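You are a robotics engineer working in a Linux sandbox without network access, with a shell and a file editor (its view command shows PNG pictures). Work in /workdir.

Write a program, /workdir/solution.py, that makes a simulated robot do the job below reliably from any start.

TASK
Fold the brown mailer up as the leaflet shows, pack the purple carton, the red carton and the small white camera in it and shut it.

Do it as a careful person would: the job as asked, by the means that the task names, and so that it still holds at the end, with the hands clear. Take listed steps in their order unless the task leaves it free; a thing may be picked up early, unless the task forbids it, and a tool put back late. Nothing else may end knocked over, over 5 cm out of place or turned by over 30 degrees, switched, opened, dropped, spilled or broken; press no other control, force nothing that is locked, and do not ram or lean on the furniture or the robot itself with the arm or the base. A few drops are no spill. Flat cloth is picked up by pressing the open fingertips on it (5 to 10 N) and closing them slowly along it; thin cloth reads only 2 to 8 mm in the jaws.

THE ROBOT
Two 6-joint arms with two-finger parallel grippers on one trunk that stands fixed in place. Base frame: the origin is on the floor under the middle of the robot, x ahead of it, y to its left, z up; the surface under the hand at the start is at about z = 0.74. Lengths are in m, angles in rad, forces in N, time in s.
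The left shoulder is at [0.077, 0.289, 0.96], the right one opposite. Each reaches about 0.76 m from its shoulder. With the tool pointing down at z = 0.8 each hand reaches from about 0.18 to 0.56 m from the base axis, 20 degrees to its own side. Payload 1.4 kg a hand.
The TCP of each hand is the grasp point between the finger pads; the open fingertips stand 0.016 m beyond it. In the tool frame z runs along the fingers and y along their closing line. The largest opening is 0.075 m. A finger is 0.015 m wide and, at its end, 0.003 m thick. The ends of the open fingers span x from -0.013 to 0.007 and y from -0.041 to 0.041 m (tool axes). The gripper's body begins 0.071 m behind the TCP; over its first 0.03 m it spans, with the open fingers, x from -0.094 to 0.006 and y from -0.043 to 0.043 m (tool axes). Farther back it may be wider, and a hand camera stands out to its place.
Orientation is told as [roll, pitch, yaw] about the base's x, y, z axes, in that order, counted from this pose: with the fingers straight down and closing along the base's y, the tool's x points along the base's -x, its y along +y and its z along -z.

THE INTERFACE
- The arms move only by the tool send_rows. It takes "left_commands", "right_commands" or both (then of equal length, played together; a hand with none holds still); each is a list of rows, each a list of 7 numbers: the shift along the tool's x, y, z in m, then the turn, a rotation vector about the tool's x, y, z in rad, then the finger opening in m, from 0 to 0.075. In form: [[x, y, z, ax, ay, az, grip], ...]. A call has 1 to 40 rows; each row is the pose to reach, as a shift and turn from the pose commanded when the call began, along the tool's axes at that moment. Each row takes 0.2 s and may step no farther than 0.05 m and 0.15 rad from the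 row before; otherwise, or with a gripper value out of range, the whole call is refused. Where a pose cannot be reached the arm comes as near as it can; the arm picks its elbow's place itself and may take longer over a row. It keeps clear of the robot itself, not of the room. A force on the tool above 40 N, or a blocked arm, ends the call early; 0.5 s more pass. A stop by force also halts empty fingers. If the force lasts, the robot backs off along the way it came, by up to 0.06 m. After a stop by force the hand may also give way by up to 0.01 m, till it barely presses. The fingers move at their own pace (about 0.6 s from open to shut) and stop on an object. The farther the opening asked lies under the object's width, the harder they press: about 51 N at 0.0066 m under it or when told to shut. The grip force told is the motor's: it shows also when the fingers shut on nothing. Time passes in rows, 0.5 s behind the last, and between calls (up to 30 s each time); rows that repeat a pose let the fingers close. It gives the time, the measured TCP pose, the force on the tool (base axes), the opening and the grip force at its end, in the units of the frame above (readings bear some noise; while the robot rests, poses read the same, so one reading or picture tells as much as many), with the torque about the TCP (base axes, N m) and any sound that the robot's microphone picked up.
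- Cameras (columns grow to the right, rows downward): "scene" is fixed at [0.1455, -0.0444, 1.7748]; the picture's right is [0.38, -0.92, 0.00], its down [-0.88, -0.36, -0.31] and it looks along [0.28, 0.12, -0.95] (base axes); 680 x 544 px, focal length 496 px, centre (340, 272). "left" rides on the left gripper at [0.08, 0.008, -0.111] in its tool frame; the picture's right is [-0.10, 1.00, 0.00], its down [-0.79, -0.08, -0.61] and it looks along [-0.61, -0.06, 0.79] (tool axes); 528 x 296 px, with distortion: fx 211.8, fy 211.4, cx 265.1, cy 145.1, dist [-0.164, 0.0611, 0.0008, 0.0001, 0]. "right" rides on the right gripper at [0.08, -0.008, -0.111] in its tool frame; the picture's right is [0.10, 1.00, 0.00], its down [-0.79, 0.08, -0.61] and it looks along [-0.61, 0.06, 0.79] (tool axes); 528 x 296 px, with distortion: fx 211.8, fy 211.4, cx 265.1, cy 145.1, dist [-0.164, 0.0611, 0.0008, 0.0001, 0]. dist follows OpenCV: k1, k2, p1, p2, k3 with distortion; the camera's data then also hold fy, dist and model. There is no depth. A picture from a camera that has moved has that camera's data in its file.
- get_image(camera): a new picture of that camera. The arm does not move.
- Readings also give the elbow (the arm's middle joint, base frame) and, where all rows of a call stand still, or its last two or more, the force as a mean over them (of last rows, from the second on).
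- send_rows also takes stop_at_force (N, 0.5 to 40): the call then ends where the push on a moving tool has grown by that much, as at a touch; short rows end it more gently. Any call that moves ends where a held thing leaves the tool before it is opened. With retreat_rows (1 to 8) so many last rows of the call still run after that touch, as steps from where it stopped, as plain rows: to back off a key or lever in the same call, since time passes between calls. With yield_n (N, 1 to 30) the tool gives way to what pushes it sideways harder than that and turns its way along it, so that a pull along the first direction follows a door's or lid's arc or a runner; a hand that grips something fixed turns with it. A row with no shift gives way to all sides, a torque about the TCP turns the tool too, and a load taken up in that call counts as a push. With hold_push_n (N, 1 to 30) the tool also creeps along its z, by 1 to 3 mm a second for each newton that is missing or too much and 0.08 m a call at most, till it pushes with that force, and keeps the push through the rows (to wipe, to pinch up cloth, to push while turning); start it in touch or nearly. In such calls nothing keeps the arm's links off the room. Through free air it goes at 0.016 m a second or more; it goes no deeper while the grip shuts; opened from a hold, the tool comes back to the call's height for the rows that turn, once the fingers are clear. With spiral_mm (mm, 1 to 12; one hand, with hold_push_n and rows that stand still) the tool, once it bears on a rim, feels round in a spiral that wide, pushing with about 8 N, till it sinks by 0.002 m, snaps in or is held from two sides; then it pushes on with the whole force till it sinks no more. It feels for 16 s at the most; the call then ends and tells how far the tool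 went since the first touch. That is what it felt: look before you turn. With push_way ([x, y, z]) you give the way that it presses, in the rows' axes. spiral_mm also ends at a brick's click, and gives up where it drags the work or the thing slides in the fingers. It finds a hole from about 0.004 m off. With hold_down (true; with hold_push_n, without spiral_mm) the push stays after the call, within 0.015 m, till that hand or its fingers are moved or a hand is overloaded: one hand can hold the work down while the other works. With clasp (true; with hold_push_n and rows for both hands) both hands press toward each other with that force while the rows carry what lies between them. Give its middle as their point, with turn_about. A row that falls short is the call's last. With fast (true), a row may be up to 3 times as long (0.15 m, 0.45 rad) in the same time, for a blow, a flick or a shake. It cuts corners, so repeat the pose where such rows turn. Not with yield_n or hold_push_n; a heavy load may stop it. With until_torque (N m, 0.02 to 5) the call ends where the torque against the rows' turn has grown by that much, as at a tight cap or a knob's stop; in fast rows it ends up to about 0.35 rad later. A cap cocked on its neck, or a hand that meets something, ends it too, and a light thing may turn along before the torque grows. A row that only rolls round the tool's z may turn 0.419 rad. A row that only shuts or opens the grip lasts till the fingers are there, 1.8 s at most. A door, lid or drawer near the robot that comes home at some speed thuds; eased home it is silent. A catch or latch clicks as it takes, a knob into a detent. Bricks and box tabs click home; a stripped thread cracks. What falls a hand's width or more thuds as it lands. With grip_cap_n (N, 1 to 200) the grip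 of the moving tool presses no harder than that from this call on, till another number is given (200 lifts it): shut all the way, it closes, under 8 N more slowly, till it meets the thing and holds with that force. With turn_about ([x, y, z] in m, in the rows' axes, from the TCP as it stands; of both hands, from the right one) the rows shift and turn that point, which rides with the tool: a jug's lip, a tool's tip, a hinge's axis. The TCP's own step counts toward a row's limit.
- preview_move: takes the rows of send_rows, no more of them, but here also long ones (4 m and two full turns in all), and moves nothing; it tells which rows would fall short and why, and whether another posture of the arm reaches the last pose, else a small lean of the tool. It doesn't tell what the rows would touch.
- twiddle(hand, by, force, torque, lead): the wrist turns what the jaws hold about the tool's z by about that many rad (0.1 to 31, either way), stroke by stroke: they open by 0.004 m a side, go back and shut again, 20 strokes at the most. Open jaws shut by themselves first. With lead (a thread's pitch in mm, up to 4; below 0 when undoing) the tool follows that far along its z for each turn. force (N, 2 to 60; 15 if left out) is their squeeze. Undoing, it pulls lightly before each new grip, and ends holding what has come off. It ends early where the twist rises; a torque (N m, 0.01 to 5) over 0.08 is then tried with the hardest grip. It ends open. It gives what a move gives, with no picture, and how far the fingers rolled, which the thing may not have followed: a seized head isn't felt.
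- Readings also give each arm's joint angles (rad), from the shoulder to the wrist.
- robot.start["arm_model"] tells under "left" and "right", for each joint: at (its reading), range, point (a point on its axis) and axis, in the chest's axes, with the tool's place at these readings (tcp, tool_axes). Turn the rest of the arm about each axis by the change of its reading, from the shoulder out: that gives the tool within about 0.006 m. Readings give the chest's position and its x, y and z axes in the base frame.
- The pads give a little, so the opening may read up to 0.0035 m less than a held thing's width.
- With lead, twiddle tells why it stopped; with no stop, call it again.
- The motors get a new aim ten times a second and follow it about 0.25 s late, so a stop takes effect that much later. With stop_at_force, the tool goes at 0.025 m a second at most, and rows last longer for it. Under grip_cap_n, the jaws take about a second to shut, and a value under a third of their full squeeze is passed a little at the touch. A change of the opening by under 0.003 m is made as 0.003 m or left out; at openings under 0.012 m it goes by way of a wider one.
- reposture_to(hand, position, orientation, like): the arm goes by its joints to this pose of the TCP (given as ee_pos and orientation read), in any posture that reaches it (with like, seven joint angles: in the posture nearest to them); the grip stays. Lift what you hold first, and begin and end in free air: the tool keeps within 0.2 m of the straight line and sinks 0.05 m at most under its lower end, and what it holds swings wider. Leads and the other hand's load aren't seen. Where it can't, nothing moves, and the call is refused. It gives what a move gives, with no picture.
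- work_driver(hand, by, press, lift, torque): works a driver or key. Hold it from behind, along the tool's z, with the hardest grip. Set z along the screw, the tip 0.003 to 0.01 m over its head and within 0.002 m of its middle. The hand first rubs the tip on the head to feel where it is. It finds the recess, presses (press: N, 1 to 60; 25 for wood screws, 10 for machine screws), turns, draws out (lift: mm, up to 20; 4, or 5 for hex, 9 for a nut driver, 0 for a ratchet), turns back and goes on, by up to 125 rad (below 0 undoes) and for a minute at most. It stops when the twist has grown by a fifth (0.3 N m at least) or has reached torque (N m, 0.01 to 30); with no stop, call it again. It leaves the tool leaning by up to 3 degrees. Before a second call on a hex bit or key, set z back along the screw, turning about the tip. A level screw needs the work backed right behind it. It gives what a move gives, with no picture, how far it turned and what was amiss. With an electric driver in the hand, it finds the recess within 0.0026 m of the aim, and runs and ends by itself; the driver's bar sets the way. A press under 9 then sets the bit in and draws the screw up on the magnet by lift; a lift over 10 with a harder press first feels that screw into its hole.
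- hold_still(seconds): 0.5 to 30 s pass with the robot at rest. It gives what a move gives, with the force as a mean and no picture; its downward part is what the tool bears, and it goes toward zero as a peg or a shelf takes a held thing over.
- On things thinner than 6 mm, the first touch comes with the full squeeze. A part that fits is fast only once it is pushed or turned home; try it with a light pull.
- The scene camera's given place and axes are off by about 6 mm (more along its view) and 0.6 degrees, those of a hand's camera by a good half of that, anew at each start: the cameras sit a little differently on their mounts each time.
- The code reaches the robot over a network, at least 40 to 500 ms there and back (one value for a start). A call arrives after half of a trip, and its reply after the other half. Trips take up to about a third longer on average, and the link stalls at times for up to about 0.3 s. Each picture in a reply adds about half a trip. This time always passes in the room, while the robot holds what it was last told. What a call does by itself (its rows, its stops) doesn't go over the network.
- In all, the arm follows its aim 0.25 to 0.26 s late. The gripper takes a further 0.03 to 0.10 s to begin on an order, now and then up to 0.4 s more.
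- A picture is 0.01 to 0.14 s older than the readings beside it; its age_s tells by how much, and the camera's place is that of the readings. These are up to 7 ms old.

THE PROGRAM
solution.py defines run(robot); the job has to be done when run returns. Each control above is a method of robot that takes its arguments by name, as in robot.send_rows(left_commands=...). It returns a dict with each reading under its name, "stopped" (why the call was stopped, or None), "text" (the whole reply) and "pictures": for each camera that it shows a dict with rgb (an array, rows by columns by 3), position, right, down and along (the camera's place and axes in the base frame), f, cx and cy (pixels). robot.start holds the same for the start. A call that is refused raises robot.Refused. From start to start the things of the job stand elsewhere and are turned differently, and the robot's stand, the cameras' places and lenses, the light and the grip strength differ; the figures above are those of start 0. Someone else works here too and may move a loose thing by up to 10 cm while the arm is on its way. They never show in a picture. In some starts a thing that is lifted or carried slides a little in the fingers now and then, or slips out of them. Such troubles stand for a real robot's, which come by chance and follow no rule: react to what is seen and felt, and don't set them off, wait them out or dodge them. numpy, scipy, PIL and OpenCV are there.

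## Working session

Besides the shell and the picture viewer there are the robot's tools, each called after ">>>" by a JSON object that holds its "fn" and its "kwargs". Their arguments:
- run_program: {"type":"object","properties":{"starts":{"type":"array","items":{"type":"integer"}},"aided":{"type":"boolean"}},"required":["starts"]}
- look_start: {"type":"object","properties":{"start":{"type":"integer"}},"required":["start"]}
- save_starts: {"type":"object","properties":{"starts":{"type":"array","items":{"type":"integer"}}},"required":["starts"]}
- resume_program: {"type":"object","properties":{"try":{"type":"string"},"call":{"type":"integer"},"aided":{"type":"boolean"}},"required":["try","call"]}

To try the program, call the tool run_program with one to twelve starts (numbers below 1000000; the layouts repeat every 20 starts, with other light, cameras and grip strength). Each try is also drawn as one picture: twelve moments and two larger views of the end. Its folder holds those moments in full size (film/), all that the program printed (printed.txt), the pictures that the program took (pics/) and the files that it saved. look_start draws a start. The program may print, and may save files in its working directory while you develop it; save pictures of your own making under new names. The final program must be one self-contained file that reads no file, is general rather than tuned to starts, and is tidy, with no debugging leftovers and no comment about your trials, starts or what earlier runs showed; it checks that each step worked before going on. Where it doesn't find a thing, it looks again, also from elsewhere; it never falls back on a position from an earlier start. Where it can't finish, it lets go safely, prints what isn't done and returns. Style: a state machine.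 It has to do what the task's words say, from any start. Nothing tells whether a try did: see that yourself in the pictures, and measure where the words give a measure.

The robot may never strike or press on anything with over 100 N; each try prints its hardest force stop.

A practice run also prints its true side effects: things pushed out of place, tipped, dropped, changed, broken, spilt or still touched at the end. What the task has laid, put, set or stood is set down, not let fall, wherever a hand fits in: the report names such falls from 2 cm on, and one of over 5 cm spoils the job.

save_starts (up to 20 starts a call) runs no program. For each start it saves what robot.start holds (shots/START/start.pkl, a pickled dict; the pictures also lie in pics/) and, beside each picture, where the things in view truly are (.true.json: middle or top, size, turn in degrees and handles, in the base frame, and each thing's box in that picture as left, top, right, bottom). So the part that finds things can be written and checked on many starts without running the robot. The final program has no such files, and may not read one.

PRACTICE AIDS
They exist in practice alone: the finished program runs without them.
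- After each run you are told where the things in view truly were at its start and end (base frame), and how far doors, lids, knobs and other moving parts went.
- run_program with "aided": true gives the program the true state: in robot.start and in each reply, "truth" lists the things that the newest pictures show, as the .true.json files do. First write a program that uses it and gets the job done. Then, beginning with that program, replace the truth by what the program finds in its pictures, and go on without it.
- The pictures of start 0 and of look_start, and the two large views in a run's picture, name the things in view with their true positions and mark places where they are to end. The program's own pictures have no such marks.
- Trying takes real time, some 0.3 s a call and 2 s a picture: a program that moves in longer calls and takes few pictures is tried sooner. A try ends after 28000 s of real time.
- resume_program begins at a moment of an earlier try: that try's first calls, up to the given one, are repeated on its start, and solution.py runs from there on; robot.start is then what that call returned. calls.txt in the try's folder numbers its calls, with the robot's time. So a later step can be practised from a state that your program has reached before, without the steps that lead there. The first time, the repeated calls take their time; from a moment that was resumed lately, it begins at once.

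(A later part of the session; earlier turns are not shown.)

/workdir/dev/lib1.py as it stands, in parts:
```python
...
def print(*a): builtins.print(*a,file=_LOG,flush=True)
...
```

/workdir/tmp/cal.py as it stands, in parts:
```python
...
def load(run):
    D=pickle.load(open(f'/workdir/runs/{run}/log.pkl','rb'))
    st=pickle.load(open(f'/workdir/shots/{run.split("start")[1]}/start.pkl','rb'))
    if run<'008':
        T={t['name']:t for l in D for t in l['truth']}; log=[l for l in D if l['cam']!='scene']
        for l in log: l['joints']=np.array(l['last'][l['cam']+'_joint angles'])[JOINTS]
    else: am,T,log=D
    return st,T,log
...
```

View /workdir/tmp/a.png

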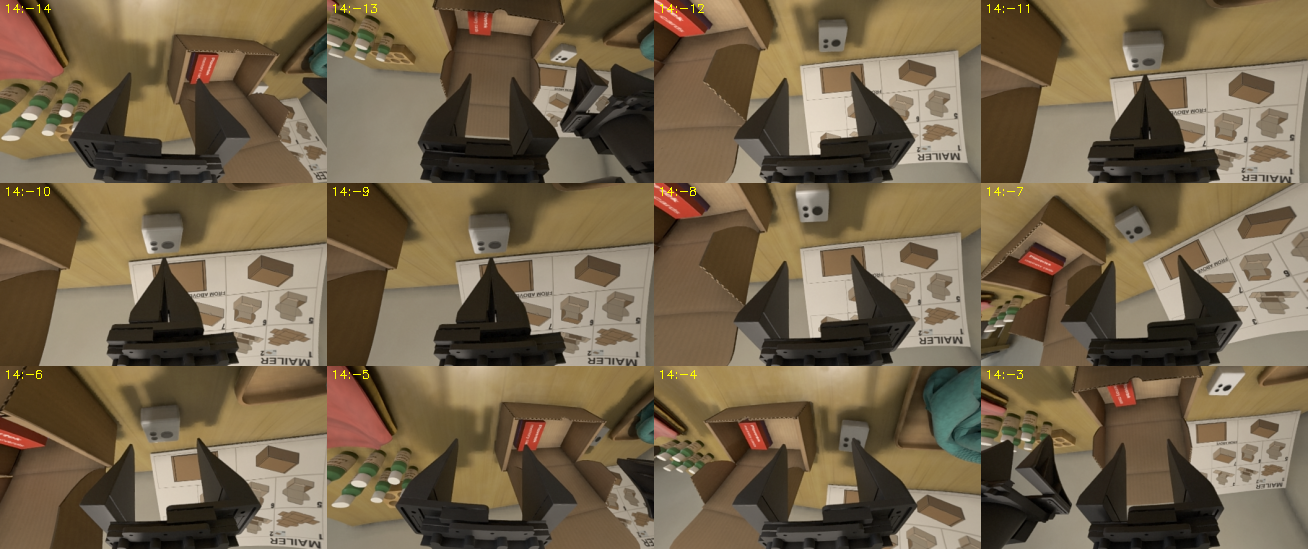

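```bash
cd /workdir && python3 - <<'EOF'
import glob,cv2,numpy as np
d='/workdir/runs/107_start1016'
P=[p for p in sorted(glob.glob(d+'/pics/*.png'),key=lambda p:int(p.split('/')[-1].split('_')[0])) if '/000_' not in p]
C=[l.split() for l in open(d+'/calls.txt') if l[0].isdigit()]
G=[c for c in C if c[3]=='get_image']
R=[(p,g) for p,g in zip(P,G) if 'right' in p]
print(len(R),[g[0] for p,g in R])
out=[]
for p,g in R[9::2][:24]:
    im=cv2.resize((255*(cv2.imread(p)/255.)**.8).astype(np.uint8),(264,148),interpolation=cv2.INTER_AREA); cv2.putText(im,g[0],(4,142),0,.45,(0,255,255),1); out.append(im)
out+=[out[0]*0]*(-len(out)%5)
cv2.imwrite('tmp/a.png',np.vstack([np.hstack(out[i:i+5]) for i in range(0,len(out),5)]))
EOF
sed -n '/^class View/,/^def /p' src/d_calib.py | head -40
```

```text
42 ['5', '8', '11', '21', '24', '27', '30', '33', '36', '39', '125', '145', '156', '158', '160', '178', '200', '202', '306', '308', '314', '316', '327', '357', '390', '405', '407', '411', '413', '421', '423', '425', '438', '440', '444', '446', '454', '456', '458', '471', '473', '495']
class View:
    """A picture with the place of its camera."""

    def __init__(self, picture, hand=None):
        self.rgb, self.hand = picture["rgb"], hand
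        self.focal = np.array([picture["f"], picture.get("fy", picture["f"])])
        self.centre = np.array([picture["cx"], picture["cy"]])
        self.dist = np.array(picture.get("dist", np.zeros(5)))
        u, _, v = np.linalg.svd(np.array([picture["right"], picture["down"], picture["along"]]).T)
        self.given = pose(picture["position"], u @ v)
        if hand:
            self.joints, self.width = hand.joints + hand.bend(hand.joints, hand.heading), hand.width
            self.seat = inverse(hand.chain.forward(hand.joints)) @ self.given
        self.place = self.expected()
        logs = np.log(cv2.GaussianBlur(self.rgb.astype(np.float32), (0, 0), 0.8) + 4)
        self.light = logs.mean(axis=2)
        self.warmth = logs @ np.float32([1, -1.5, 0.5])     # higher on card than on the table, in light and shade
        self.yellow = logs[..., 0] - logs[..., 2]
        self.free = ~self.own_gripper()

    def expected(self):
        if not self.hand:
            return self.given
        return self.hand.chain.forward(self.joints + self.hand.offset) @ self.seat @ nudge(self.hand.mount)

    def project(self, points, place=None):
        local = carry(inverse(self.place if place is None else place), points)
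        depth = np.maximum(local[..., 2], 1e-3)
        x, y = local[..., 0] / depth, local[..., 1] / depth
        k1, k2, p1, p2, _ = self.dist
        r2 = np.minimum(x * x + y * y, 9.0)
        scale = 1 + k1 * r2 + k2 * r2 * r2
        flat = np.stack([x * scale + 2 * p1 * x * y + p2 * (r2 + 2 * x * x),
                         y * scale + p1 * (r2 + 2 * y * y) + 2 * p2 * x * y], axis=-1)
        return np.clip(flat * self.focal + self.centre, -5000, 5000)

    def shows(self, pixels):
        """Which of these pixels are in the picture and not on the camera's own gripper."""
        seen = np.all((pixels > 6) & (pixels < np.array(self.free.shape[::-1]) - 6), axis=-1)
        seen[seen] = self.free[pixels[seen, 1].astype(int), pixels[seen, 0].astype(int)]
```

View /workdir/tmp/a.png

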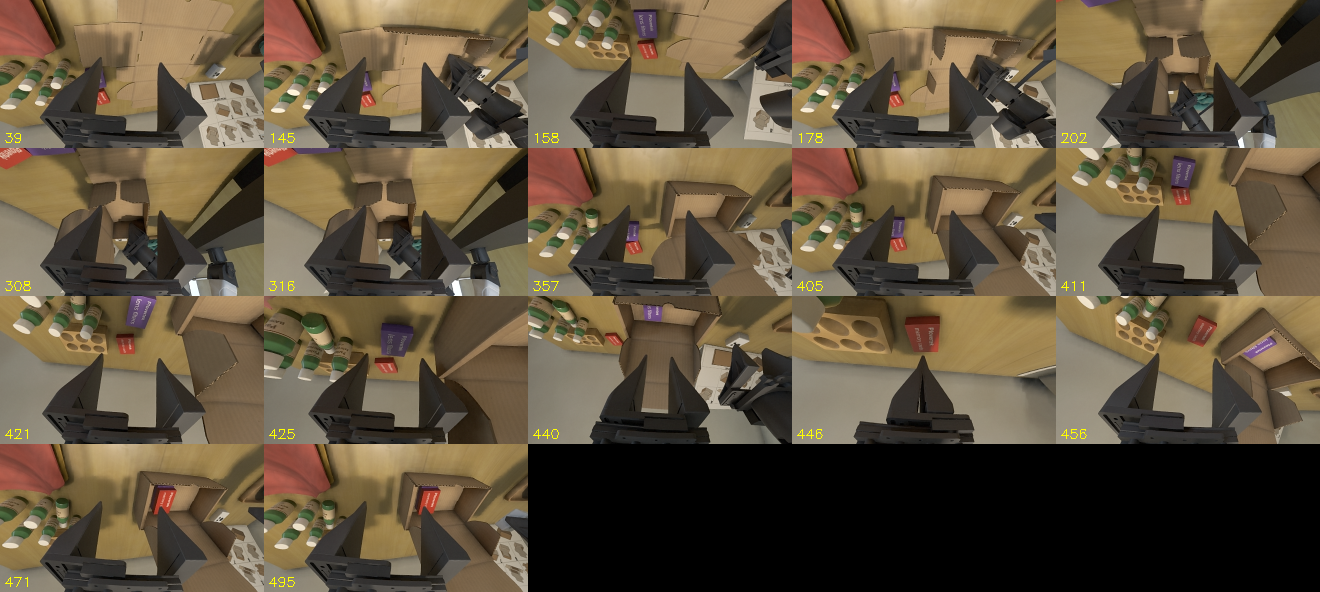

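```bash
cd /workdir && python3 - <<'EOF'
import glob,cv2,numpy as np,json
d='/workdir/runs/107_start1016'
P=[p for p in sorted(glob.glob(d+'/pics/*.png'),key=lambda p:int(p.split('/')[-1].split('_')[0])) if '/000_' not in p]
C=[l.split() for l in open(d+'/calls.txt') if l[0].isdigit()]
G=[c for c in C if c[3]=='get_image']
out=[]
for p,g in zip(P,G):
    if g[0] in ('178','200','306','314','327','357','405','495'):
        im=cv2.resize((255*(cv2.imread(p)/255.)**.8).astype(np.uint8)[80:260,0:270],(324,216)); cv2.putText(im,g[0],(4,14),0,.5,(0,255,255),1); out.append(im)
cv2.imwrite('tmp/a.png',np.vstack([np.hstack(out[i:i+4]) for i in range(0,len(out),4)]))
print([(g[0],g[1],p.split('_')[-1][0]) for p,g in zip(P,G) if 190<int(g[0])<392])
print(' | '.join(' '.join(c) [:110] for c in C if len(c)>4)[-900:])
EOF
```

```text
[('200', '403.4', 'r'), ('202', '408.9', 'r'), ('218', '437.3', 'l'), ('220', '443.9', 'l'), ('223', '451.4', 'l'), ('225', '456.7', 'l'), ('236', '481.0', 'l'), ('306', '634.7', 'r'), ('308', '668.5', 'r'), ('314', '688.5', 'r'), ('316', '694.5', 'r'), ('327', '718.8', 'r'), ('357', '781.7', 'r'), ('364', '792.7', 'l'), ('380', '821.3', 'l'), ('382', '825.2', 'l'), ('390', '841.1', 'r')]
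```

View /workdir/tmp/a.png

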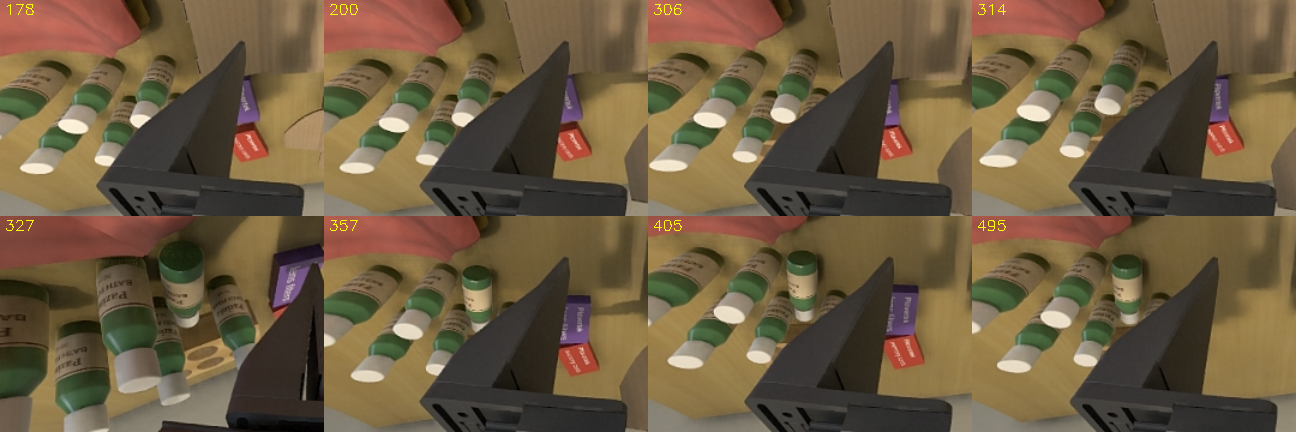

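```bash
cd /workdir && python3 - <<'EOF'
import glob,cv2,numpy as np,json
d='/workdir/runs/107_start1016'
P=[p for p in sorted(glob.glob(d+'/pics/*.png'),key=lambda p:int(p.split('/')[-1].split('_')[0])) if '/000_' not in p]
C=[l.split() for l in open(d+'/calls.txt') if l[0].isdigit()]
G=[c for c in C if c[3]=='get_image']
out=[]
for p,g in zip(P,G):
    if g[0] in ('39','125','178','200','306','314','327','357','218','223'):
        j=json.load(open(p[:-3]+'json')); print(g[0],p.split('_')[-1][0],j['position'],round(np.degrees(np.arctan2(-j['right'][0],j['right'][1])),1))
    if g[0] in ('200','306','308','314','316','225'):
        im=cv2.resize((255*(cv2.imread(p)/255.)**.8).astype(np.uint8),(422,237),interpolation=cv2.INTER_AREA); cv2.putText(im,g[0],(4,14),0,.5,(0,255,255),1); out.append(im)
cv2.imwrite('tmp/a.png',np.vstack([np.hstack(out[i:i+3]) for i in range(0,len(out),3)]))
print(' '.join('%.1f'%(float(b[1])-float(a[1])) for a,b in zip(C[235:316],C[236:317])))
EOF
sed -n '/^def choose_place/,/^$/p' src/d_calib.py; sed -n '/^def free_beside/,/^$/p' src/d_calib.py
python3 - <<'EOF'
import pickle,glob,numpy as np
for d in sorted(glob.glob('/workdir/runs/10[36]*')):
    o=[]
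    for pat in ('hold_flat_?','side_up_?'):
        for st in sorted((pickle.load(open(f,'rb')) for f in glob.glob(d+'/ck_'+pat+'.pkl')),key=lambda s:s['n']):
            m=st['cell']['tr']['brown mailer']; o.append((st['name'][-1],round(m['centre'][0]*1000),round(m['centre'][1]*1000),round(m['yaw']+90)))
    print(d[-2:],o, sum('lock_side' in l for l in open(d+'/out.txt')))
EOF
```

```text
39 r [0.2649, -0.1082, 0.9909] 7.0
125 r [0.2537, -0.1061, 0.989] 6.9
178 r [0.2522, -0.1065, 0.9869] 6.7
200 r [0.2561, -0.107, 0.9883] 6.3
218 l [0.2558, 0.2518, 0.9904] -5.1
223 l [0.2585, 0.2542, 0.9909] -4.4
306 r [0.2612, -0.1095, 0.989] 7.4
314 r [0.2777, -0.1064, 0.9883] 4.7
327 r [0.2927, -0.2277, 0.875] 11.4
357 r [0.2663, -0.1297, 0.9881] 7.6
4.4 2.1 1.4 1.3 2.2 1.3 1.5 1.3 1.8 1.1 1.1 2.0 1.4 2.3 1.1 1.1 2.4 1.2 4.2 2.3 1.6 2.0 4.2 2.3 1.5 1.2 4.1 3.0 1.5 1.1 4.2 2.8 2.0 1.1 4.2 2.3 1.8 1.2 4.2 2.8 2.0 1.2 1.7 1.2 1.1 4.2 2.3 1.7 1.3 4.1 2.1 2.3 1.7 1.1 4.4 2.7 1.2 4.3 3.1 2.0 1.1 4.4 2.7 4.9 1.6 1.2 2.2 1.7 1.2 0.4 33.3 0.5 9.8 2.0 3.7 2.5 1.6 0.4 5.6 0.4 6.3
def choose_place(view, blank, lane):
    """Where to work: in the middle of the lane and within good reach, with the lid clear of anything white behind it."""
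    cell = 0.002
    xs, ys = np.arange(0.45, 0.78, cell), blank[1, 3] + np.arange(-0.1, 0.25, cell)
    pixels = view.project(grid(xs, ys))
    card = usual(view, view.yellow, carry(blank, RIM - 0.01 * RIM_OUT))
    white = view.shows(pixels) & (sample(view.yellow, pixels) < card - 0.25) & (ys > blank[1, 3] + 0.06)
    blocked = np.maximum.accumulate(cv2.morphologyEx(white.astype(np.uint8), cv2.MORPH_OPEN, np.ones((7, 7))), axis=0)
    room = np.minimum(cv2.distanceTransform(1 - blocked, cv2.DIST_L2, 3) * cell / MM, 99)

def free_beside(view, blank):
    """How far the table is free from the middle of the flat blank towards the side of the view's hand."""
    aside = np.arange(0.255, 0.37, 0.002)
    ground = grid(np.arange(0.31, 0.39, 0.004), blank[1, 3] + view.hand.sign * aside, 0.02)
    pixels = view.project(ground)
    seen = view.shows(pixels) & (np.abs(carry(inverse(blank), ground)[..., 1]) > 0.255)
    warmer = seen * (sample(view.warmth, pixels) - usual(view, view.warmth, carry(blank, RIM + 0.012 * RIM_OUT)))
    taken = warmer > max(0.05, 0.4 * np.percentile(warmer, 97))
    share = np.convolve(taken.sum(axis=0) / np.maximum(seen.sum(axis=0), 5), np.ones(5) / 5, "same")
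    return aside[share > 0.5].min(initial=aside[-1])

32 [('l', 399, 24, -13), ('r', 402, 22, -12), ('l', 407, 21, -11)] 11
37 [('l', 395, 33, -3), ('l', 396, 37, -2), ('r', 398, 38, -2)] 11
38 [('l', 390, 22, -2), ('l', 401, 26, -6), ('r', 401, 24, -7)] 14
39 [('l', 389, 73, 0), ('l', 396, 77, -3), ('r', 399, 74, -4)] 11
40 [('l', 403, 20, -1), ('l', 408, 23, -4), ('r', 413, 20, -5)] 11
41 [('l', 397, 122, -2), ('l', 401, 123, -1), ('r', 407, 121, -2)] 23
47 [('l', 385, -30, -1), ('r', 393, -34, 1), ('l', 395, -34, 2)] 11
48 [('l', 397, 65, 0), ('l', 405, 67, -3), ('r', 406, 67, -5)] 11
49 [('l', 395, -28, 2), ('r', 399, -29, 3), ('l', 403, -29, 5)] 14
50 [('l', 403, 20, -1), ('l', 409, 22, -3), ('r', 411, 22, -4)] 20
51 [('l', 404, -25, 0), ('r', 413, -30, 3), ('l', 415, -27, 4)] 21
53 [('l', 394, 18, -2), ('l', 397, 20, -3), ('r', 401, 22, -4)] 35
54 [('l', 389, -14, -7), ('r', 396, -19, -4), ('l', 396, -22, -4)] 11
56 [('l', 399, 74, -1), ('l', 403, 74, -2), ('r', 407, 74, -3)] 11
```

View /workdir/tmp/a.png

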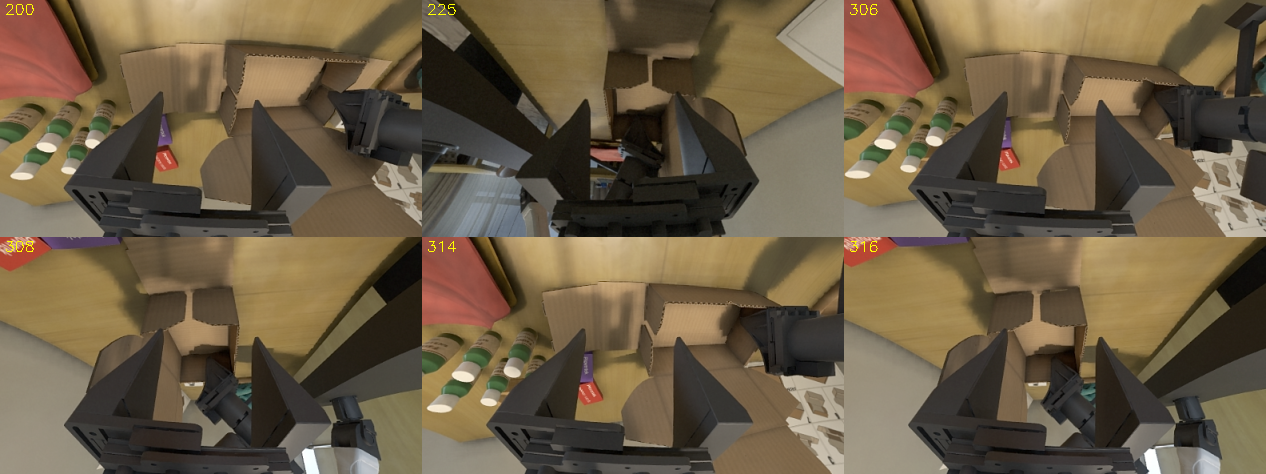

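```bash
cd /workdir; wc -l src/*.py; cat src/i_job.py
```

```text
   121 src/a_base.py
   210 src/b_arms.py
    57 src/c_model.py
   255 src/d_calib.py
   143 src/d_fit.py
    62 src/d_things.py
   136 src/e_cell.py
   396 src/f_steps.py
   215 src/g_pack.py
   103 src/h_lid.py
   390 src/i_job.py
  2088 total


# ---------------------------------------------------------------- the job

FILLING_X = 0.405
SHUTTING = on_table(0.4, -0.005, 0)
ATTEMPTS = 8


class Recovery(NamedTuple):
    """What follows when a state has failed."""

    state: str              # the one to go on with
    panels: tuple = ()      # whose angles have to be seen anew
    holding: bool = False   # whether the hand that holds the mailer stays


RECOVERIES = {
    **dict.fromkeys(("locate", "square", "survey", "hold_flat"), Recovery("locate")),
    "crease_side": Recovery("crease_side", holding=True),
    "front_wall": Recovery("front_wall", ("front",), True),
    "front_ear": Recovery("front_ear", ("front ear",), True),
    "make_room": Recovery("back_ear", holding=True),
    "back_ear": Recovery("back_ear", ("back ear",), True),
    "change_hands": Recovery("change_hands", holding=True),
    "hold_floor": Recovery("hold_floor", holding=True),
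    "back_wall": Recovery("hold_floor", ("back",), True),
    **dict.fromkeys(("clamp", "walls_held"), Recovery("hold_floor", ("back",))),
    "ears_in": Recovery("ears_in", holding=True),
    **dict.fromkeys(("side_up", "side_over", "side_lock"), Recovery("ears_in", ("outer", "inner"), True)),
    "move_out": Recovery("wing"),
    "wing": Recovery("wing", ("wing",)),
    **dict.fromkeys(("pick", "place", "count_in"), Recovery("count_in")),
    "centre": Recovery("centre"),
    **dict.fromkeys(("shut", "inspect"), Recovery("inspect", ("lid",))),
}


class Job(Closer):
    """The states of the job. Each one acts, checks what came of it and returns the state that follows."""

    def __init__(self, robot):
        super().__init__(robot)
        self.bench = None                   # the pose in which the mailer is folded
        self.first = self.second = None     # the hands, in the order in which their sides are folded
        self.clamp_shift = -1.0             # mm by which the jaws favour the back ear when they take both
        self.locked = set()                 # the hands whose side is locked
        self.waiting = list(THINGS)
        self.attempt = 0                    # how often the present state has been tried before
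        self.failed = None

    def angle(self, panel):
        """The angle at which a panel, of the working hand's side if there are two, was last seen."""
        return self.angles.get(self.full_name(panel), 0)

    def full_name(self, panel):
        return panel if panel in PANELS else f"{self.worker.side} {panel}"

    def check(self, panel, *also):
        """Look at the mailer with the working hand, and return the angle of a panel."""
        self.see(self.worker, self.full_name(panel), also=also)
        return self.angle(panel)

    def locate(self):
        """find the flat mailer"""
        for hand in self.both:
            self.arms.anchor(hand)
        self.box = None
        self.go({hand: [OVERVIEWS[self.attempt % len(OVERVIEWS)]] for hand in self.both}, frame=ROOM)
        sightings = self.sight()
        if len(sightings) < 2:
            return self.locate
        self.box = calibrate(self.both, sightings, blank_in(sightings[0]))
        self.go({self.left: [((380, 60, 160), (22, 0, 0), 75)], self.right: [((380, 150, 160), (22, 0, 0), 75)]},
                frame=on_table(0, self.box[1, 3], 0))
        ahead = self.sight()
        if len(ahead) < 2 or max(apart(self.box, blank_in(sighting)) for sighting in ahead) > 25:
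            return self.locate
        self.box = calibrate(self.both, sightings + ahead, self.box)
        for view, place, _ in sightings + ahead:
            view.place = self.box @ place
        left, right = (free_beside(view, self.box) for view, *_ in sightings)
        self.lane = self.box[1, 3] + np.clip((left - right) / 2 + 0.004, -0.025, 0.025)     # what stands on the right is the taller
        self.bench = choose_place(ahead[0][0], self.box, self.lane)
        return self.square

    def square(self):
        """draw the flat mailer to where both hands can work on it"""
        self.go({hand: [self.towing().up(90)] for hand in self.both})
        sightings = self.sight()
        if not sightings:
            return self.locate
        before, self.box = self.box, blank_in(min(sightings, key=lambda sighting: np.trace(sighting[2])))
        if apart(before, self.box) > 35:
            return self.square
        if apart(self.box, self.bench) < 6 + 1.5 * self.attempt:
            return self.survey
        target = self.box @ nudge(1.15 * gap(self.box, self.bench))     # the fingertips creep over the card
        if abs(gap(self.box, self.bench)[5]) > 3 * DEG:     # the lid only goes ahead once it is lined up
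            target[0, 3] = min(self.box[0, 3] + 0.02, self.bench[0, 3] - 0.04)
        self.slide(target)
        return self.square

    def survey(self):
        """calibrate the hands on the flat mailer"""
        sightings, frame = [], self.box
        for way in SURVEY:
            self.go({hand: [way] for hand in self.both}, frame=frame)
            sightings += self.sight()
            if {view.hand for view, *_ in sightings} != set(self.both):
                return self.locate
            self.box = calibrate(self.both, sightings, self.box)
        agreeing = [sighting for sighting in sightings if apart(self.box, blank_in(sighting)) < 8]
        if len(agreeing) < 9:
            return self.survey
        self.box = calibrate(self.both, agreeing, self.box)
        if apart(self.box, self.bench) > 25:
            return self.square
        self.lane += self.box[1, 3] - frame[1, 3]
        return self.hold_flat

    def hold_flat(self):
        """hold the flat mailer down"""
        self.first, self.second = sorted(self.both, key=lambda hand: np.linalg.norm(
            carry(self.box, (0.114, 0.1 * hand.sign, 0)) - hand.chain.points[0]))     # the first reaches its back ear more easily
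        self.pin(self.second, PIN_FLAT)
        if self.see(self.worker) < 15:
            return self.crease_side
        self.unpin(self.pinned)
        self.pinned = None
        return self.square

    def crease_side(self):
        """break in the crease of a side flap while there is room for it"""
        self.go({self.worker: [((-10, 245, 90), (24, 7, 0), 75, 1)]})
        raised = self.prise(self.worker, self.side_flap(self.worker, 12))      # pressing needs room behind the hand
        self.angles[self.full_name("inner")] = 14 * raised
        self.see(self.worker)
        if not raised:
            return self.crease_side
        return self.front_wall if self.worker is self.first else self.front_ear

    def front_wall(self):
        """stand the front wall up"""
        turning = Way((-80, 120, 130), (15, 15, -50), 30)
        self.go({self.worker: [turning, ((-110, 105, 90), (4, 16, -90), 75, -1)]})
        if self.angle("front") > 8 or self.prise(self.worker, FRONT_WALL):
            self.turn_over(self.worker, FRONT_WALL, 138, 10)
        self.go({self.worker: [turning]})
        return self.front_ear if self.check("front", FROM_SIDE) > 70 else self.front_wall

    def front_ear(self):
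        """fold a front ear in"""
        self.go({self.worker: [((-70, 145, 120), (6, 0, 0), 36)]})
        self.fold_front_ear(self.worker, min(168 + 5 * self.attempt, 178))
        return self.make_room if self.check("front ear") > 86 - self.attempt else self.front_ear

    def make_room(self):
        """push the things away from the edge of a back ear"""
        hand = self.worker
        for thing in THINGS:
            place = self.find(hand, thing) if thing.side == hand.side else None
            if place is not None:
                rim = self.footprint(hand, thing, place)
                inner = rim[np.abs(rim[:, 0] - 95) < 30, 1].min(initial=999)
                if inner < 184 - 2 * self.attempt:
                    self.drag(hand, thing, place, self.on_mailer(hand, place) + (0, 191 - inner))
                    return self.make_room
        return self.back_ear

    def back_ear(self):
        """fold a back ear in"""
        self.go({self.worker: [((20, 160, 120), (15, 7, 0), 50, 1), ((80, 165, 90), (20, 7, 0), 50, 1)]})
        for _ in range(1 + self.attempt if self.angle("back ear") < 8 else 0):
            self.flick(self.worker, BACK_EAR)
        self.turn_over(self.worker, BACK_EAR, 170, 3.5)
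        if self.check("back ear") < 86 - self.attempt:
            return self.back_ear
        return self.change_hands if self.worker is self.first else self.hold_floor

    def change_hands(self):
        """hold the mailer with the other hand"""
        self.pin(self.first, PIN_EARS)
        self.see(self.worker)
        return self.crease_side

    def hold_floor(self):
        """hold the mailer clear of its back wall"""
        self.pin(self.second, PIN_WALLS, PRESS + 5)
        self.see(self.worker)
        return self.back_wall

    def back_wall(self):
        """stand the back wall up"""
        before = self.pinned
        self.go({self.first: [((95, 110, 110), (16, 0, 0), 36)]})
        self.hold(self.first, self.raise_back_wall(self.first))
        self.unpin(before)
        self.angles["lid"] = 0
        if self.check("back", FROM_SIDE) < 82:
            self.pinned = None
            raise Trouble("the back wall has slipped out of the fingers")
        return self.clamp

    def clamp(self):
        """set the front wall upright and hold both walls by their ears"""
        before = self.pinned
        self.hold(self.second, self.clamp_ears(self.second, self.clamp_shift))
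        self.leave_ear(before)
        return self.walls_held

    def walls_held(self):
        """keep the front and back walls upright"""
        self.see(self.worker, "front", "back", also=[FROM_SIDE])
        for wall, least, shift in (("back", 84, 2.5), ("front", max(87 - self.attempt, 85), -2.5)):
            if self.angle(wall) < least:
                self.clamp_shift = float(np.clip(self.clamp_shift + shift, -6, 4))
                raise Trouble(f"the ear of the {wall} wall is not held")
        return self.ears_in

    def ears_in(self):
        """turn in an ear that would keep a side flap down"""
        if self.worker in self.creased:
            return self.move_out if len(self.locked) == 2 else self.side_over
        ears = ("front ear", "back ear")
        self.see(self.worker, *map(self.full_name, ears), also=[FROM_SIDE])
        ear = min(ears, key=self.angle)
        if self.angle(ear) > 85 - 2 * self.attempt + 10 * (self.failed == self.side_up):
            return self.side_up
        self.push_ear_in(self.worker, ear)
        return self.ears_in if self.locked else self.walls_held

    def side_up(self):
        """raise a side flap"""
        self.go({self.worker: [((-10, 160, 120), (24, 7, 0), 60, 1), ((-10, 245, 90), (24, 7, 0), 60, 1)]})
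        self.lift_side(self.worker)
        return self.side_over

    def side_over(self):
        """roll a side wall over the ears"""
        self.arms.clicks = 0
        self.roll_side(self.worker)
        return self.side_lock

    def side_lock(self):
        """lock a side wall in its slots"""
        before, harder = self.pinned, self.attempt % 2
        if not self.lock_side(self.worker, 24 + 3 * harder, 10 + 4 * harder if self.worker is self.first else 0):
            if harder:
                raise Trouble(f"the tabs of the {self.worker.side} side do not click in")
            return self.side_lock
        self.locked.add(self.worker)
        self.angles.update({self.full_name(panel): 90 for panel in ("outer", "top", "inner")})
        self.hold(self.worker, on_side(17)._replace(grip=0))
        self.let_go(before)
        self.go({self.worker: [LOOK]})
        return self.ears_in

    def move_out(self):
        """move the folded mailer to where there is room to fill it"""
        pinned, self.pinned = self.pinned, None
        eased = pinned.way._replace(push=-2 * UP, twist=(0, 0, 0))
        self.go({pinned.hand: [eased]}, 0.06, pinned.frame)
        self.box = on_table(FILLING_X, np.clip(SHUTTING[1, 3], self.lane - 0.02, self.lane + 0.02), 0)
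        self.go({pinned.hand: [eased]}, 0.05, rest=2)
        self.let_go(pinned)
        self.see(pinned.hand)
        return self.wing

    def wing(self):
        """fold a wing of the lid"""
        holder = self.other(self.worker)
        self.hold_wall(holder)
        self.see(self.worker)
        self.fold_wing(self.worker, min(170 + 3 * self.attempt, 176))
        self.leave_wall(holder)
        if self.check("wing", FROM_FRONT) < 85:
            return self.wing
        self.worker = holder
        return self.wing if self.angle("wing") < 85 else self.pick

    def pick(self):
        """pick up a thing that is to be packed"""
        thing = self.waiting[0]
        self.worker = self.arms.hands[thing.side]
        self.go({hand: [BESIDE] for hand in self.both})
        return self.place if self.take(self.worker, thing) else self.pick

    def place(self):
        """lay a thing in the mailer"""
        idle = self.other(self.worker)
        self.see(idle)
        self.go({idle: [BESIDE]})
        self.put_in(self.worker, self.waiting[0])
        self.see(self.worker)
        return self.count_in

    def count_in(self):
        """see a thing lie in the mailer"""
        if self.lies_inside(self.worker, self.waiting[0]):
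            self.waiting.pop(0)
        return self.pick if self.waiting else self.centre

    def centre(self):
        """bring the mailer to where both hands reach its lid"""
        if apart(self.box, SHUTTING) < 24 + 2 * self.attempt:
            return self.shut
        hand = self.left if self.box[1, 3] > 0 else self.right
        self.go({hand: [BESIDE] for hand in self.both})
        self.bring(hand, SHUTTING)
        self.see(hand)
        return self.centre

    def shut(self):
        """shut the lid"""
        self.worker = self.left
        self.go({hand: [BESIDE] for hand in self.both})
        self.tuck_in(self.left, self.right)
        self.angles.update(lid=90, tuck=90)
        return self.inspect

    def inspect(self):
        """keep the lid shut"""
        self.go({hand: [LOOK] for hand in self.both})
        lid = self.check("lid", FROM_SIDE)
        if lid > max(88 - 2 * self.attempt, 84):
            return None
        if lid < 62:
            self.angles["tuck"] = 45
            return self.centre
        self.go({self.right: [self.on_lid(lid)[0].up(60), self.on_lid(lid, 0, 10)[0]]})
        self.press_lid(self.right, lid)
        return self.inspect

    def recover(self):
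        """get the hands clear and see how the mailer stands"""
        recovery = RECOVERIES[self.failed.__name__]
        if recovery.holding and self.pinned:
            self.go({self.pinned.hand: [self.pinned.way]}, 0.06, self.pinned.frame)
            self.back_off(self.worker)
        else:
            self.release()
        if recovery.panels:
            self.see(self.worker, *map(self.full_name, recovery.panels), also=[FROM_SIDE])
        elif recovery.state != "locate":
            self.see(self.worker)
        return getattr(self, recovery.state)

    def release(self):
        """Set down what is carried, let go of the mailer and raise both hands."""
        if self.waiting:
            self.put_back(self.worker, self.waiting[0])
        self.pinned = None
        for hand in (self.worker, self.other(self.worker)):
            self.back_off(hand)

    def give_up(self, state):
        folded = all(self.angles.get(side + " wing", 0) > 80 for side in SIDES)
        undone = ["fold the mailer up"] * (not folded) + [f"pack the {thing.name}" for thing in self.waiting] + ["shut the lid"]
        print(f"It has not been possible to {state.__doc__}. Not done: {', '.join(undone)}.")
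        try:
            self.release()
        except Trouble as trouble:
            print(f"The hands are not clear: {trouble}.")

    def step(self, state):
        """Carry out one state and return the next."""
        try:
            return state()
        except (Trouble, np.linalg.LinAlgError, self.arms.robot.Refused) as trouble:
            print(f"While trying to {state.__doc__}: {trouble}.")
            if state != self.recover:
                self.failed = state
            return self.recover

    def run(self, state):
        visits = Counter()
        while state:
            key = (state, self.worker, len(self.waiting))
            self.attempt = visits[key]
            visits[key] += 1
            if self.attempt == ATTEMPTS:
                return self.give_up(self.failed if state == self.recover else state)
            state = self.step(state)
        print("The mailer is folded up, packed and shut.")


def run(robot):
    job = Job(robot)
    job.run(job.locate)
```

```bash
cd /workdir; cat src/g_pack.py src/d_things.py
```

```text
# ---------------------------------------------------------------- packing

SOFT = 9        # N of grip for the things
PITCH = 32      # the fingers' tilt while they hold a thing, which keeps the hand clear of the lid


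BESIDE = Way((-30, 185, 118), (PITCH, 0, 0), 72)
SEEK = [Way((50, 185, 150), (25, 0, 0), 72), Way((20, 205, 150), (22, 0, -25), 72), BESIDE, Way((-50, 170, 150), (5, 10, 0), 72)]
ROUTE = [(-50, 175, 114), (-50, 14, 112), (2, 16, 102), (7, 20, 66), (7, 32, 52)]       # into the mailer, between its wings

# In mm: boxes round the open mailer's walls, wings and lid; how near the lane's middle other things stand, and how tall they are.
BULK = np.array([[(-64, -105, 0), (64, 105, 75)], [(-2, -100, 0), (66, 100, 188)], [(55, -92, 0), (95, 92, 260)]])
LANE_EDGE, CLUTTER = 265, 86
# Balls that fill out a finger and the rest of a hand: x, y, z in the tool's frame and radius.
FINGER = np.array([(0, 2, 10, 5), (0, 7, -25, 7), (-35, 7, -25, 7), (-4, 12, -58, 12), (-44, 12, -58, 12), (-84, 12, -62, 12)])
PALM = np.array([*product((-82, -44, -6), (-30, 30), [-85], [14]),
                 (88, 0, -121, 24), (40, 0, -132, 14), (-44, 0, -120, 33), (-44, 0, -170, 40), (-44, 0, -240, 48)])


def slanted(pitch, yaw, inward=0):
    """The tool's angles with the jaws turned by yaw and the fingers pitched about their closing line."""
    return pitch * np.cos(yaw * DEG), inward - pitch * np.sin(yaw * DEG), yaw


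class Packer(Folder):
    held = None         # the grasp in which the working hand carries a thing
    dragged = None      # where a thing lay before it was last dragged

    def glance(self, hand, thing, near=None):
        """Look for a thing from where the hand is, near a place or else anywhere outside the mailer. Returns its pose and match."""
        xs, ys = np.arange(0.2, 0.76, 0.004), self.box[1, 3] + hand.sign * np.arange(-0.04, 0.42, 0.004)
        points = grid(xs, ys)
        allowed = (np.abs(carry(inverse(self.box), points)[..., :2]) > (0.07, 0.11)).any(axis=-1)
        if near is not None:
            allowed &= np.linalg.norm(points - near[:3, 3], axis=-1) < 0.04
        return search_thing(self.arms.look(hand.side), thing, xs, ys, allowed)

    def find(self, hand, thing):
        """The pose of a thing, from one clear view of it or from two that agree; None if it is not to be seen."""
        doubtful = []
        for way in SEEK:
            self.go({hand: [way]})
            place, match = self.glance(hand, thing)
            if match > 0.5:
                if match > 0.75 or any(apart(place, other) < 25 for other in doubtful):
                    return place
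                doubtful.append(place)
        return None

    def still_there(self, hand, thing, place):
        """A closer look: the pose of a thing if it lies still near the given place, else None."""
        for _ in range(3):
            before, (place, match) = place, self.glance(hand, thing, place)
            if match < 0.5 or apart(before, place) > 40:
                return None
            if apart(before, place) < 8:
                return place
        return None

    def footprint(self, hand, thing, place):
        """Points round the foot of a thing, on the mailer and told for the left side, in mm."""
        square = [(a, b) for a, b in product(np.linspace(-0.5, 0.5, 9), repeat=2) if max(abs(a), abs(b)) == 0.5]
        return carry(inverse(self.box) @ place, np.pad(square, ((0, 0), (0, 1))) * thing.size * MM) / MM * (1, hand.sign, 1)

    def crowding(self, hand, ways, frame):
        """How much too near a hand comes to the mailer, to the shelf and to what may stand beside the lane that the blank took up."""
        total = 0
        for way in ways:
            target, opening, _ = way.within(frame, hand.sign)
            finger = FINGER + (0, opening / MM / 2, 0, 0)
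            balls = np.vstack([PALM, finger, finger * (1, -1, 1, 1)])
            centres = carry(target, balls[:, :3] * MM)
            local = carry(inverse(self.box), centres)[:, None] / MM
            to_mailer = np.linalg.norm(local - np.clip(local, BULK[:, 0], BULK[:, 1]), axis=-1).min(axis=1)
            to_clutter = np.maximum(LANE_EDGE - hand.sign * (centres[:, 1] - self.lane) / MM, (centres[:, 2] - TABLE) / MM - CLUTTER)
            total += (4, 1) @ np.maximum(balls[:, 3] + 3 - [to_mailer, to_clutter], 0).sum(axis=1) + 4 * max(10 - off_shelf(target) / MM, 0)
        return total

    def fits(self, hand, ways, frame):
        return not self.crowding(hand, ways, frame) and all(self.reaches(hand, way, frame) for way in ways)

    def choose_grasp(self, hand, thing, place, anyhow=False):
        """The best grasp for which there is room, if there is one, or anyhow the least crowded; and whether it suits packing."""
        suiting = list(product((0, 8, -8), (PITCH, PITCH + 6)))
        others = product((0, 8, -8, 16, -16), (PITCH, 38, 26, 20, 12, 4, 46))
        options = []
        for skew, pitch in suiting + sorted(others, key=lambda o: abs(o[0]) + abs(o[1] - PITCH) / 2):
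            grasp = Way((0, 0, 2 + thing.size[2] / 4), slanted(pitch, skew), thing.size[1] + 22)
            ways = (grasp, grasp.back(30), grasp.back(65), grasp.back(90).up(30))
            options.append((self.crowding(hand, ways, place), ways, (skew, pitch) in suiting))
        for crowding, ways, suits in sorted(options, key=lambda option: option[0]):
            if (anyhow or not crowding) and all(self.reaches(hand, way, place) for way in ways):
                return ways[0], suits
        return None, False

    def stage(self, hand, thing, now, ways=()):
        """The nearest place beside the mailer where a thing, turned as it is now, can be grasped well and the ways have room."""

        def drawbacks(place):
            choices = [self.choose_grasp(hand, thing, place @ pose(axes=rot_z(turn * DEG))) for turn in (-8, 8)]
            return not self.fits(hand, ways, place), [grasp for grasp, _ in choices].count(None), not all(suits for _, suits in choices), apart(now, place)

        v = (BULK[0, 1, 1] + LANE_EDGE + hand.sign * (self.lane - self.box[1, 3]) / MM) / 2
        return min((pose(carry(self.box, (u * MM, hand.sign * v * MM, 0)), now[:3, :3]) for u in (60, 25, -10, -45)), key=drawbacks)

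    def on_mailer(self, hand, place):
        return carry(inverse(self.box), place[:3, 3])[:2] / MM * (1, hand.sign)

    def fingertip(self, hand, *tips):
        """The closed fingers at the first of these points that is well within reach, turned so that they have room."""
        options = [(Way(tip, slanted(pitch, yaw, inward)), 3 * rank + abs(pitch - PITCH) / 8 + abs(yaw) / 20 + abs(inward) / 12)
                   for (rank, tip), pitch, yaw, inward in product(enumerate(tips), range(12, 53, 10), range(-54, 55, 18), range(-14, 29, 14))]
        for way, _ in sorted(options, key=lambda o: o[1] + self.crowding(hand, (o[0], o[0].back(40).up(60)), self.box)):
            if self.reaches(hand, way) and self.reaches(hand, way.back(40).up(60)):
                return way
        raise Trouble("a thing lies out of reach")

    def drag(self, hand, thing, place, goal):
        """Draw a thing sideways and then lengthways to a goal beside the mailer, with the closed fingers on its top."""
        (u, v), height = self.on_mailer(hand, place), thing.size[2] + 1
        top = self.fingertip(hand, (u, v, height), (u - thing.size[0] / 4, v, height))
        self.go({hand: [top.back(40).up(60), top.back(40).up(10)]}, grip_cap_n=200)
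        now = self.still_there(hand, thing, place)
        if now is not None and np.linalg.norm(gap(place, now)[:2]) < 0.012:
            route = [top] + [self.fingertip(hand, (along - u + top.tip[0], goal[1], height)) for along in (u, goal[0])]
            self.go({hand: [top.up(8), top, top._replace(push=-5 * UP)]}, 0.05)
            for start, end in zip(route, route[1:]):
                pull = np.subtract(end.tip, start.tip)
                push = 2.3 * pull / max(np.linalg.norm(pull), 10) - 5 * UP
                self.go({hand: [start._replace(push=push), end._replace(push=push)]}, 0.08)
            top = route[-1]
            self.go({hand: [top._replace(push=-5 * UP), top]}, 0.06)
        self.go({hand: [top.back(30).up(60)]})

    def take(self, hand, thing):
        """Pick a thing up, with a second look from just above it. Returns whether it is now held in a grasp that suits packing."""
        before = self.find(hand, thing)
        if before is None:
            raise Trouble(f"the {thing.name} is not to be seen")
        stuck = self.dragged is not None and np.linalg.norm(gap(self.dragged, before)[:2]) < 0.015
        grasp, _ = self.choose_grasp(hand, thing, before, stuck)
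        if not grasp:
            self.dragged = before
            self.drag(hand, thing, before, self.on_mailer(hand, self.stage(hand, thing, before)))
            return False
        above = grasp.back(90).up(30)
        self.go({hand: [above, grasp.back(65)]}, frame=before)
        place = self.still_there(hand, thing, before)
        grasp, suits = (None, False) if place is None or apart(before, place) > 40 else self.choose_grasp(hand, thing, place, stuck)
        if not grasp:
            self.go({hand: [above]}, frame=before)
            return False
        self.go({hand: [grasp.back(40), grasp]}, 0.07, place)
        held = grasp._replace(opening=30)
        self.pinch(hand, held, SOFT, place)
        if not self.holds(hand, thing):
            self.go({hand: [grasp, grasp, grasp.back(90).up(30)]}, 0.12, place)
            return False
        self.held = held
        self.carry_along(hand, thing, [held.up(12), held.back(90).up(30) if suits else held.up(35)], 0.12, place)
        if not suits:
            self.lay_beside(hand, thing)
        return suits

    @staticmethod
    def holds(hand, thing):
        return -5 < hand.width / MM - thing.size[1] < 14

    def carry_along(self, hand, thing, ways, speed, frame):
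        """Move with a thing that has to be between the jaws before and after."""
        if self.holds(hand, thing):
            self.go({hand: ways}, speed, frame, carrying=True)
        if not self.holds(hand, thing):
            raise Trouble(f"the {thing.name} has slipped out of the fingers")

    def set_down(self, hand, spot, free, frame):
        self.go({hand: [spot, spot._replace(push=-3 * UP)]}, 0.04, frame)
        self.held = None
        self.go({hand: [spot, free, free]}, 0.06, frame)

    def lay_beside(self, hand, thing):
        """Set the held thing down, square to the mailer, where it can be grasped well."""
        spot = self.held._replace(angles=(np.hypot(*self.held.angles[:2]), 0, 0))
        free = spot._replace(opening=thing.size[1] + 16)
        place = self.stage(hand, thing, pose(hand.pose[:3, 3], self.box[:3, :3]), (free, free.back(30).up(90)))
        self.carry_along(hand, thing, [spot.up(35), spot.up(10)], 0.12, place)
        self.set_down(hand, spot, free, place)
        self.go({hand: [free.back(30).up(90)]}, frame=place)

    def put_in(self, hand, thing):
        """Carry the held thing into the mailer and set it down."""
        spot = self.held._replace(tip=(*ROUTE[-1][:2], self.held.tip[2] + thing.floor), angles=(np.hypot(*self.held.angles[:2]), 0, 0))
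        self.carry_along(hand, thing, [spot._replace(tip=tip) for tip in ROUTE], 0.15, self.box)
        free = spot._replace(opening=thing.size[1] + 8)
        self.set_down(hand, spot, free, self.box)
        self.go({hand: [free._replace(tip=tip) for tip in ROUTE[::-1]]}, 0.15)

    def put_back(self, hand, thing):
        """Take a thing that is still in the fingers out of the mailer's way and lay it down."""
        if self.held and self.holds(hand, thing):
            self.back_off(hand, self.held.opening * MM)
            self.carry_along(hand, thing, [self.held._replace(tip=ROUTE[0])], 0.15, self.box)
            self.lay_beside(hand, thing)
        self.held = None

    def lies_inside(self, hand, thing):
        """Whether a thing's colour covers enough of the part of the mailer's inside that shows from the front."""
        self.go({hand: [FROM_FRONT]})
        view = self.arms.look(hand.side)
        self.go({hand: [LOOK]})
        ground = grid(np.arange(0.34, 0.6, 0.01), self.box[1, 3] + np.arange(-0.26, 0.26, 0.01))
        inside = carry(self.box, np.array(list(product(range(0, 52, 2), range(-80, 81, 2), [thing.floor + thing.size[2]]))) * MM)
        return sample(likeness(view, thing, ground), view.project(inside)).sum() > 300


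# ---------------------------------------------------------------- seeing the things

class Thing(NamedTuple):
    name: str
    side: str           # the hand that takes it
    size: Sequence      # length, width and height in mm
    floor: float        # the height it is set down at
    warmth: Sequence    # the range of its colour, counted from the table's
    yellow: Sequence


THINGS = [Thing("purple carton", "right", (75, 48, 16), CARD, (0.28, 9), (-9, -0.35)),
          Thing("red carton", "right", (75, 48, 16), CARD + 16, (0.42, 9), (-0.05, 9)),
          Thing("small white camera", "left", (62, 52, 28), CARD, (-0.1, 0.3), (-0.9, -0.27))]
CUBE = np.array(list(product((-0.5, 0.5), (-0.5, 0.5), (0, 1))))


def likeness(view, thing, ground):
    """How much each pixel has a thing's colour, from 0 to 1; ground is points of which a good part show the bare table."""
    pixels = view.project(ground)
    warmth, yellow = (sample(image, pixels[view.shows(pixels)]) for image in (view.warmth, view.yellow))
    table = (yellow > np.percentile(yellow, 50))
    table &= warmth <= np.median(warmth[table])
    result = 1
    for image, values, (low, high) in ((view.warmth, warmth, thing.warmth), (view.yellow, yellow, thing.yellow)):
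        image = image - np.median(values[table])
        result = result * np.clip(np.minimum(image - low, high - image) / 0.16 + 0.5, 0, 1)
    return result


def outline_match(view, like, thing, place, margin):
    """How well a thing's outline at this place divides its colour from the rest of the picture, up to 1."""
    hull = cv2.convexHull(np.float32(view.project(carry(place, CUBE * thing.size * MM))))[:, 0]
    sides, middle = np.roll(hull, -1, axis=0) - hull, hull.mean(axis=0)
    rim = hull + sides * np.linspace(0.1, 0.9, 9)[:, None, None] - middle
    pixels = middle + rim * np.array([0.5, 1 - margin, 1 + margin])[:, None, None, None]
    core, inside, outside = sample(like, pixels)
    match = np.where(view.shows(pixels).all(axis=0), (0.3 * core + 0.7 * inside) - outside, 0.35)
    return np.average(match.mean(axis=0), weights=np.linalg.norm(sides, axis=1) + 1e-6)


def search_thing(view, thing, xs, ys, allowed):
    """The likeliest pose of a thing on the allowed part of a grid on the table, and how well it matches."""
    like = likeness(view, thing, grid(xs[xs > 0.3], ys))
    pixels = view.project(grid(xs, ys, thing.size[2] / 2 * MM))
    above = sample(like, pixels) * view.shows(pixels)
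    spots = allowed * (cv2.GaussianBlur(above, (0, 0), 4) - cv2.GaussianBlur(above, (0, 0), 10))
    peaks = np.argwhere((spots == cv2.dilate(spots, np.ones((7, 7)))) & (spots > 0.05))

    def score(values, margin):
        return outline_match(view, like, thing, on_table(*values), margin) - 0.08 * np.sin(values[2]) ** 4

    found = [(0, None)]
    for i, j in sorted(peaks, key=lambda peak: -spots[tuple(peak)])[:5]:
        for yaw in np.radians([-60, -20, 20, 60]):
            values = (xs[i], ys[j], yaw)
            for size, margin in ((4, 0.3), (2, 0.15), (0.7, 0.08)):
                values = climb(score, values, size * np.array([MM, MM, 2 * DEG]), margin)
            found.append((score(values, 0.12), on_table(*values[:2], np.arctan(np.tan(values[2])))))
    return max(found, key=lambda option: option[0])[::-1]
```

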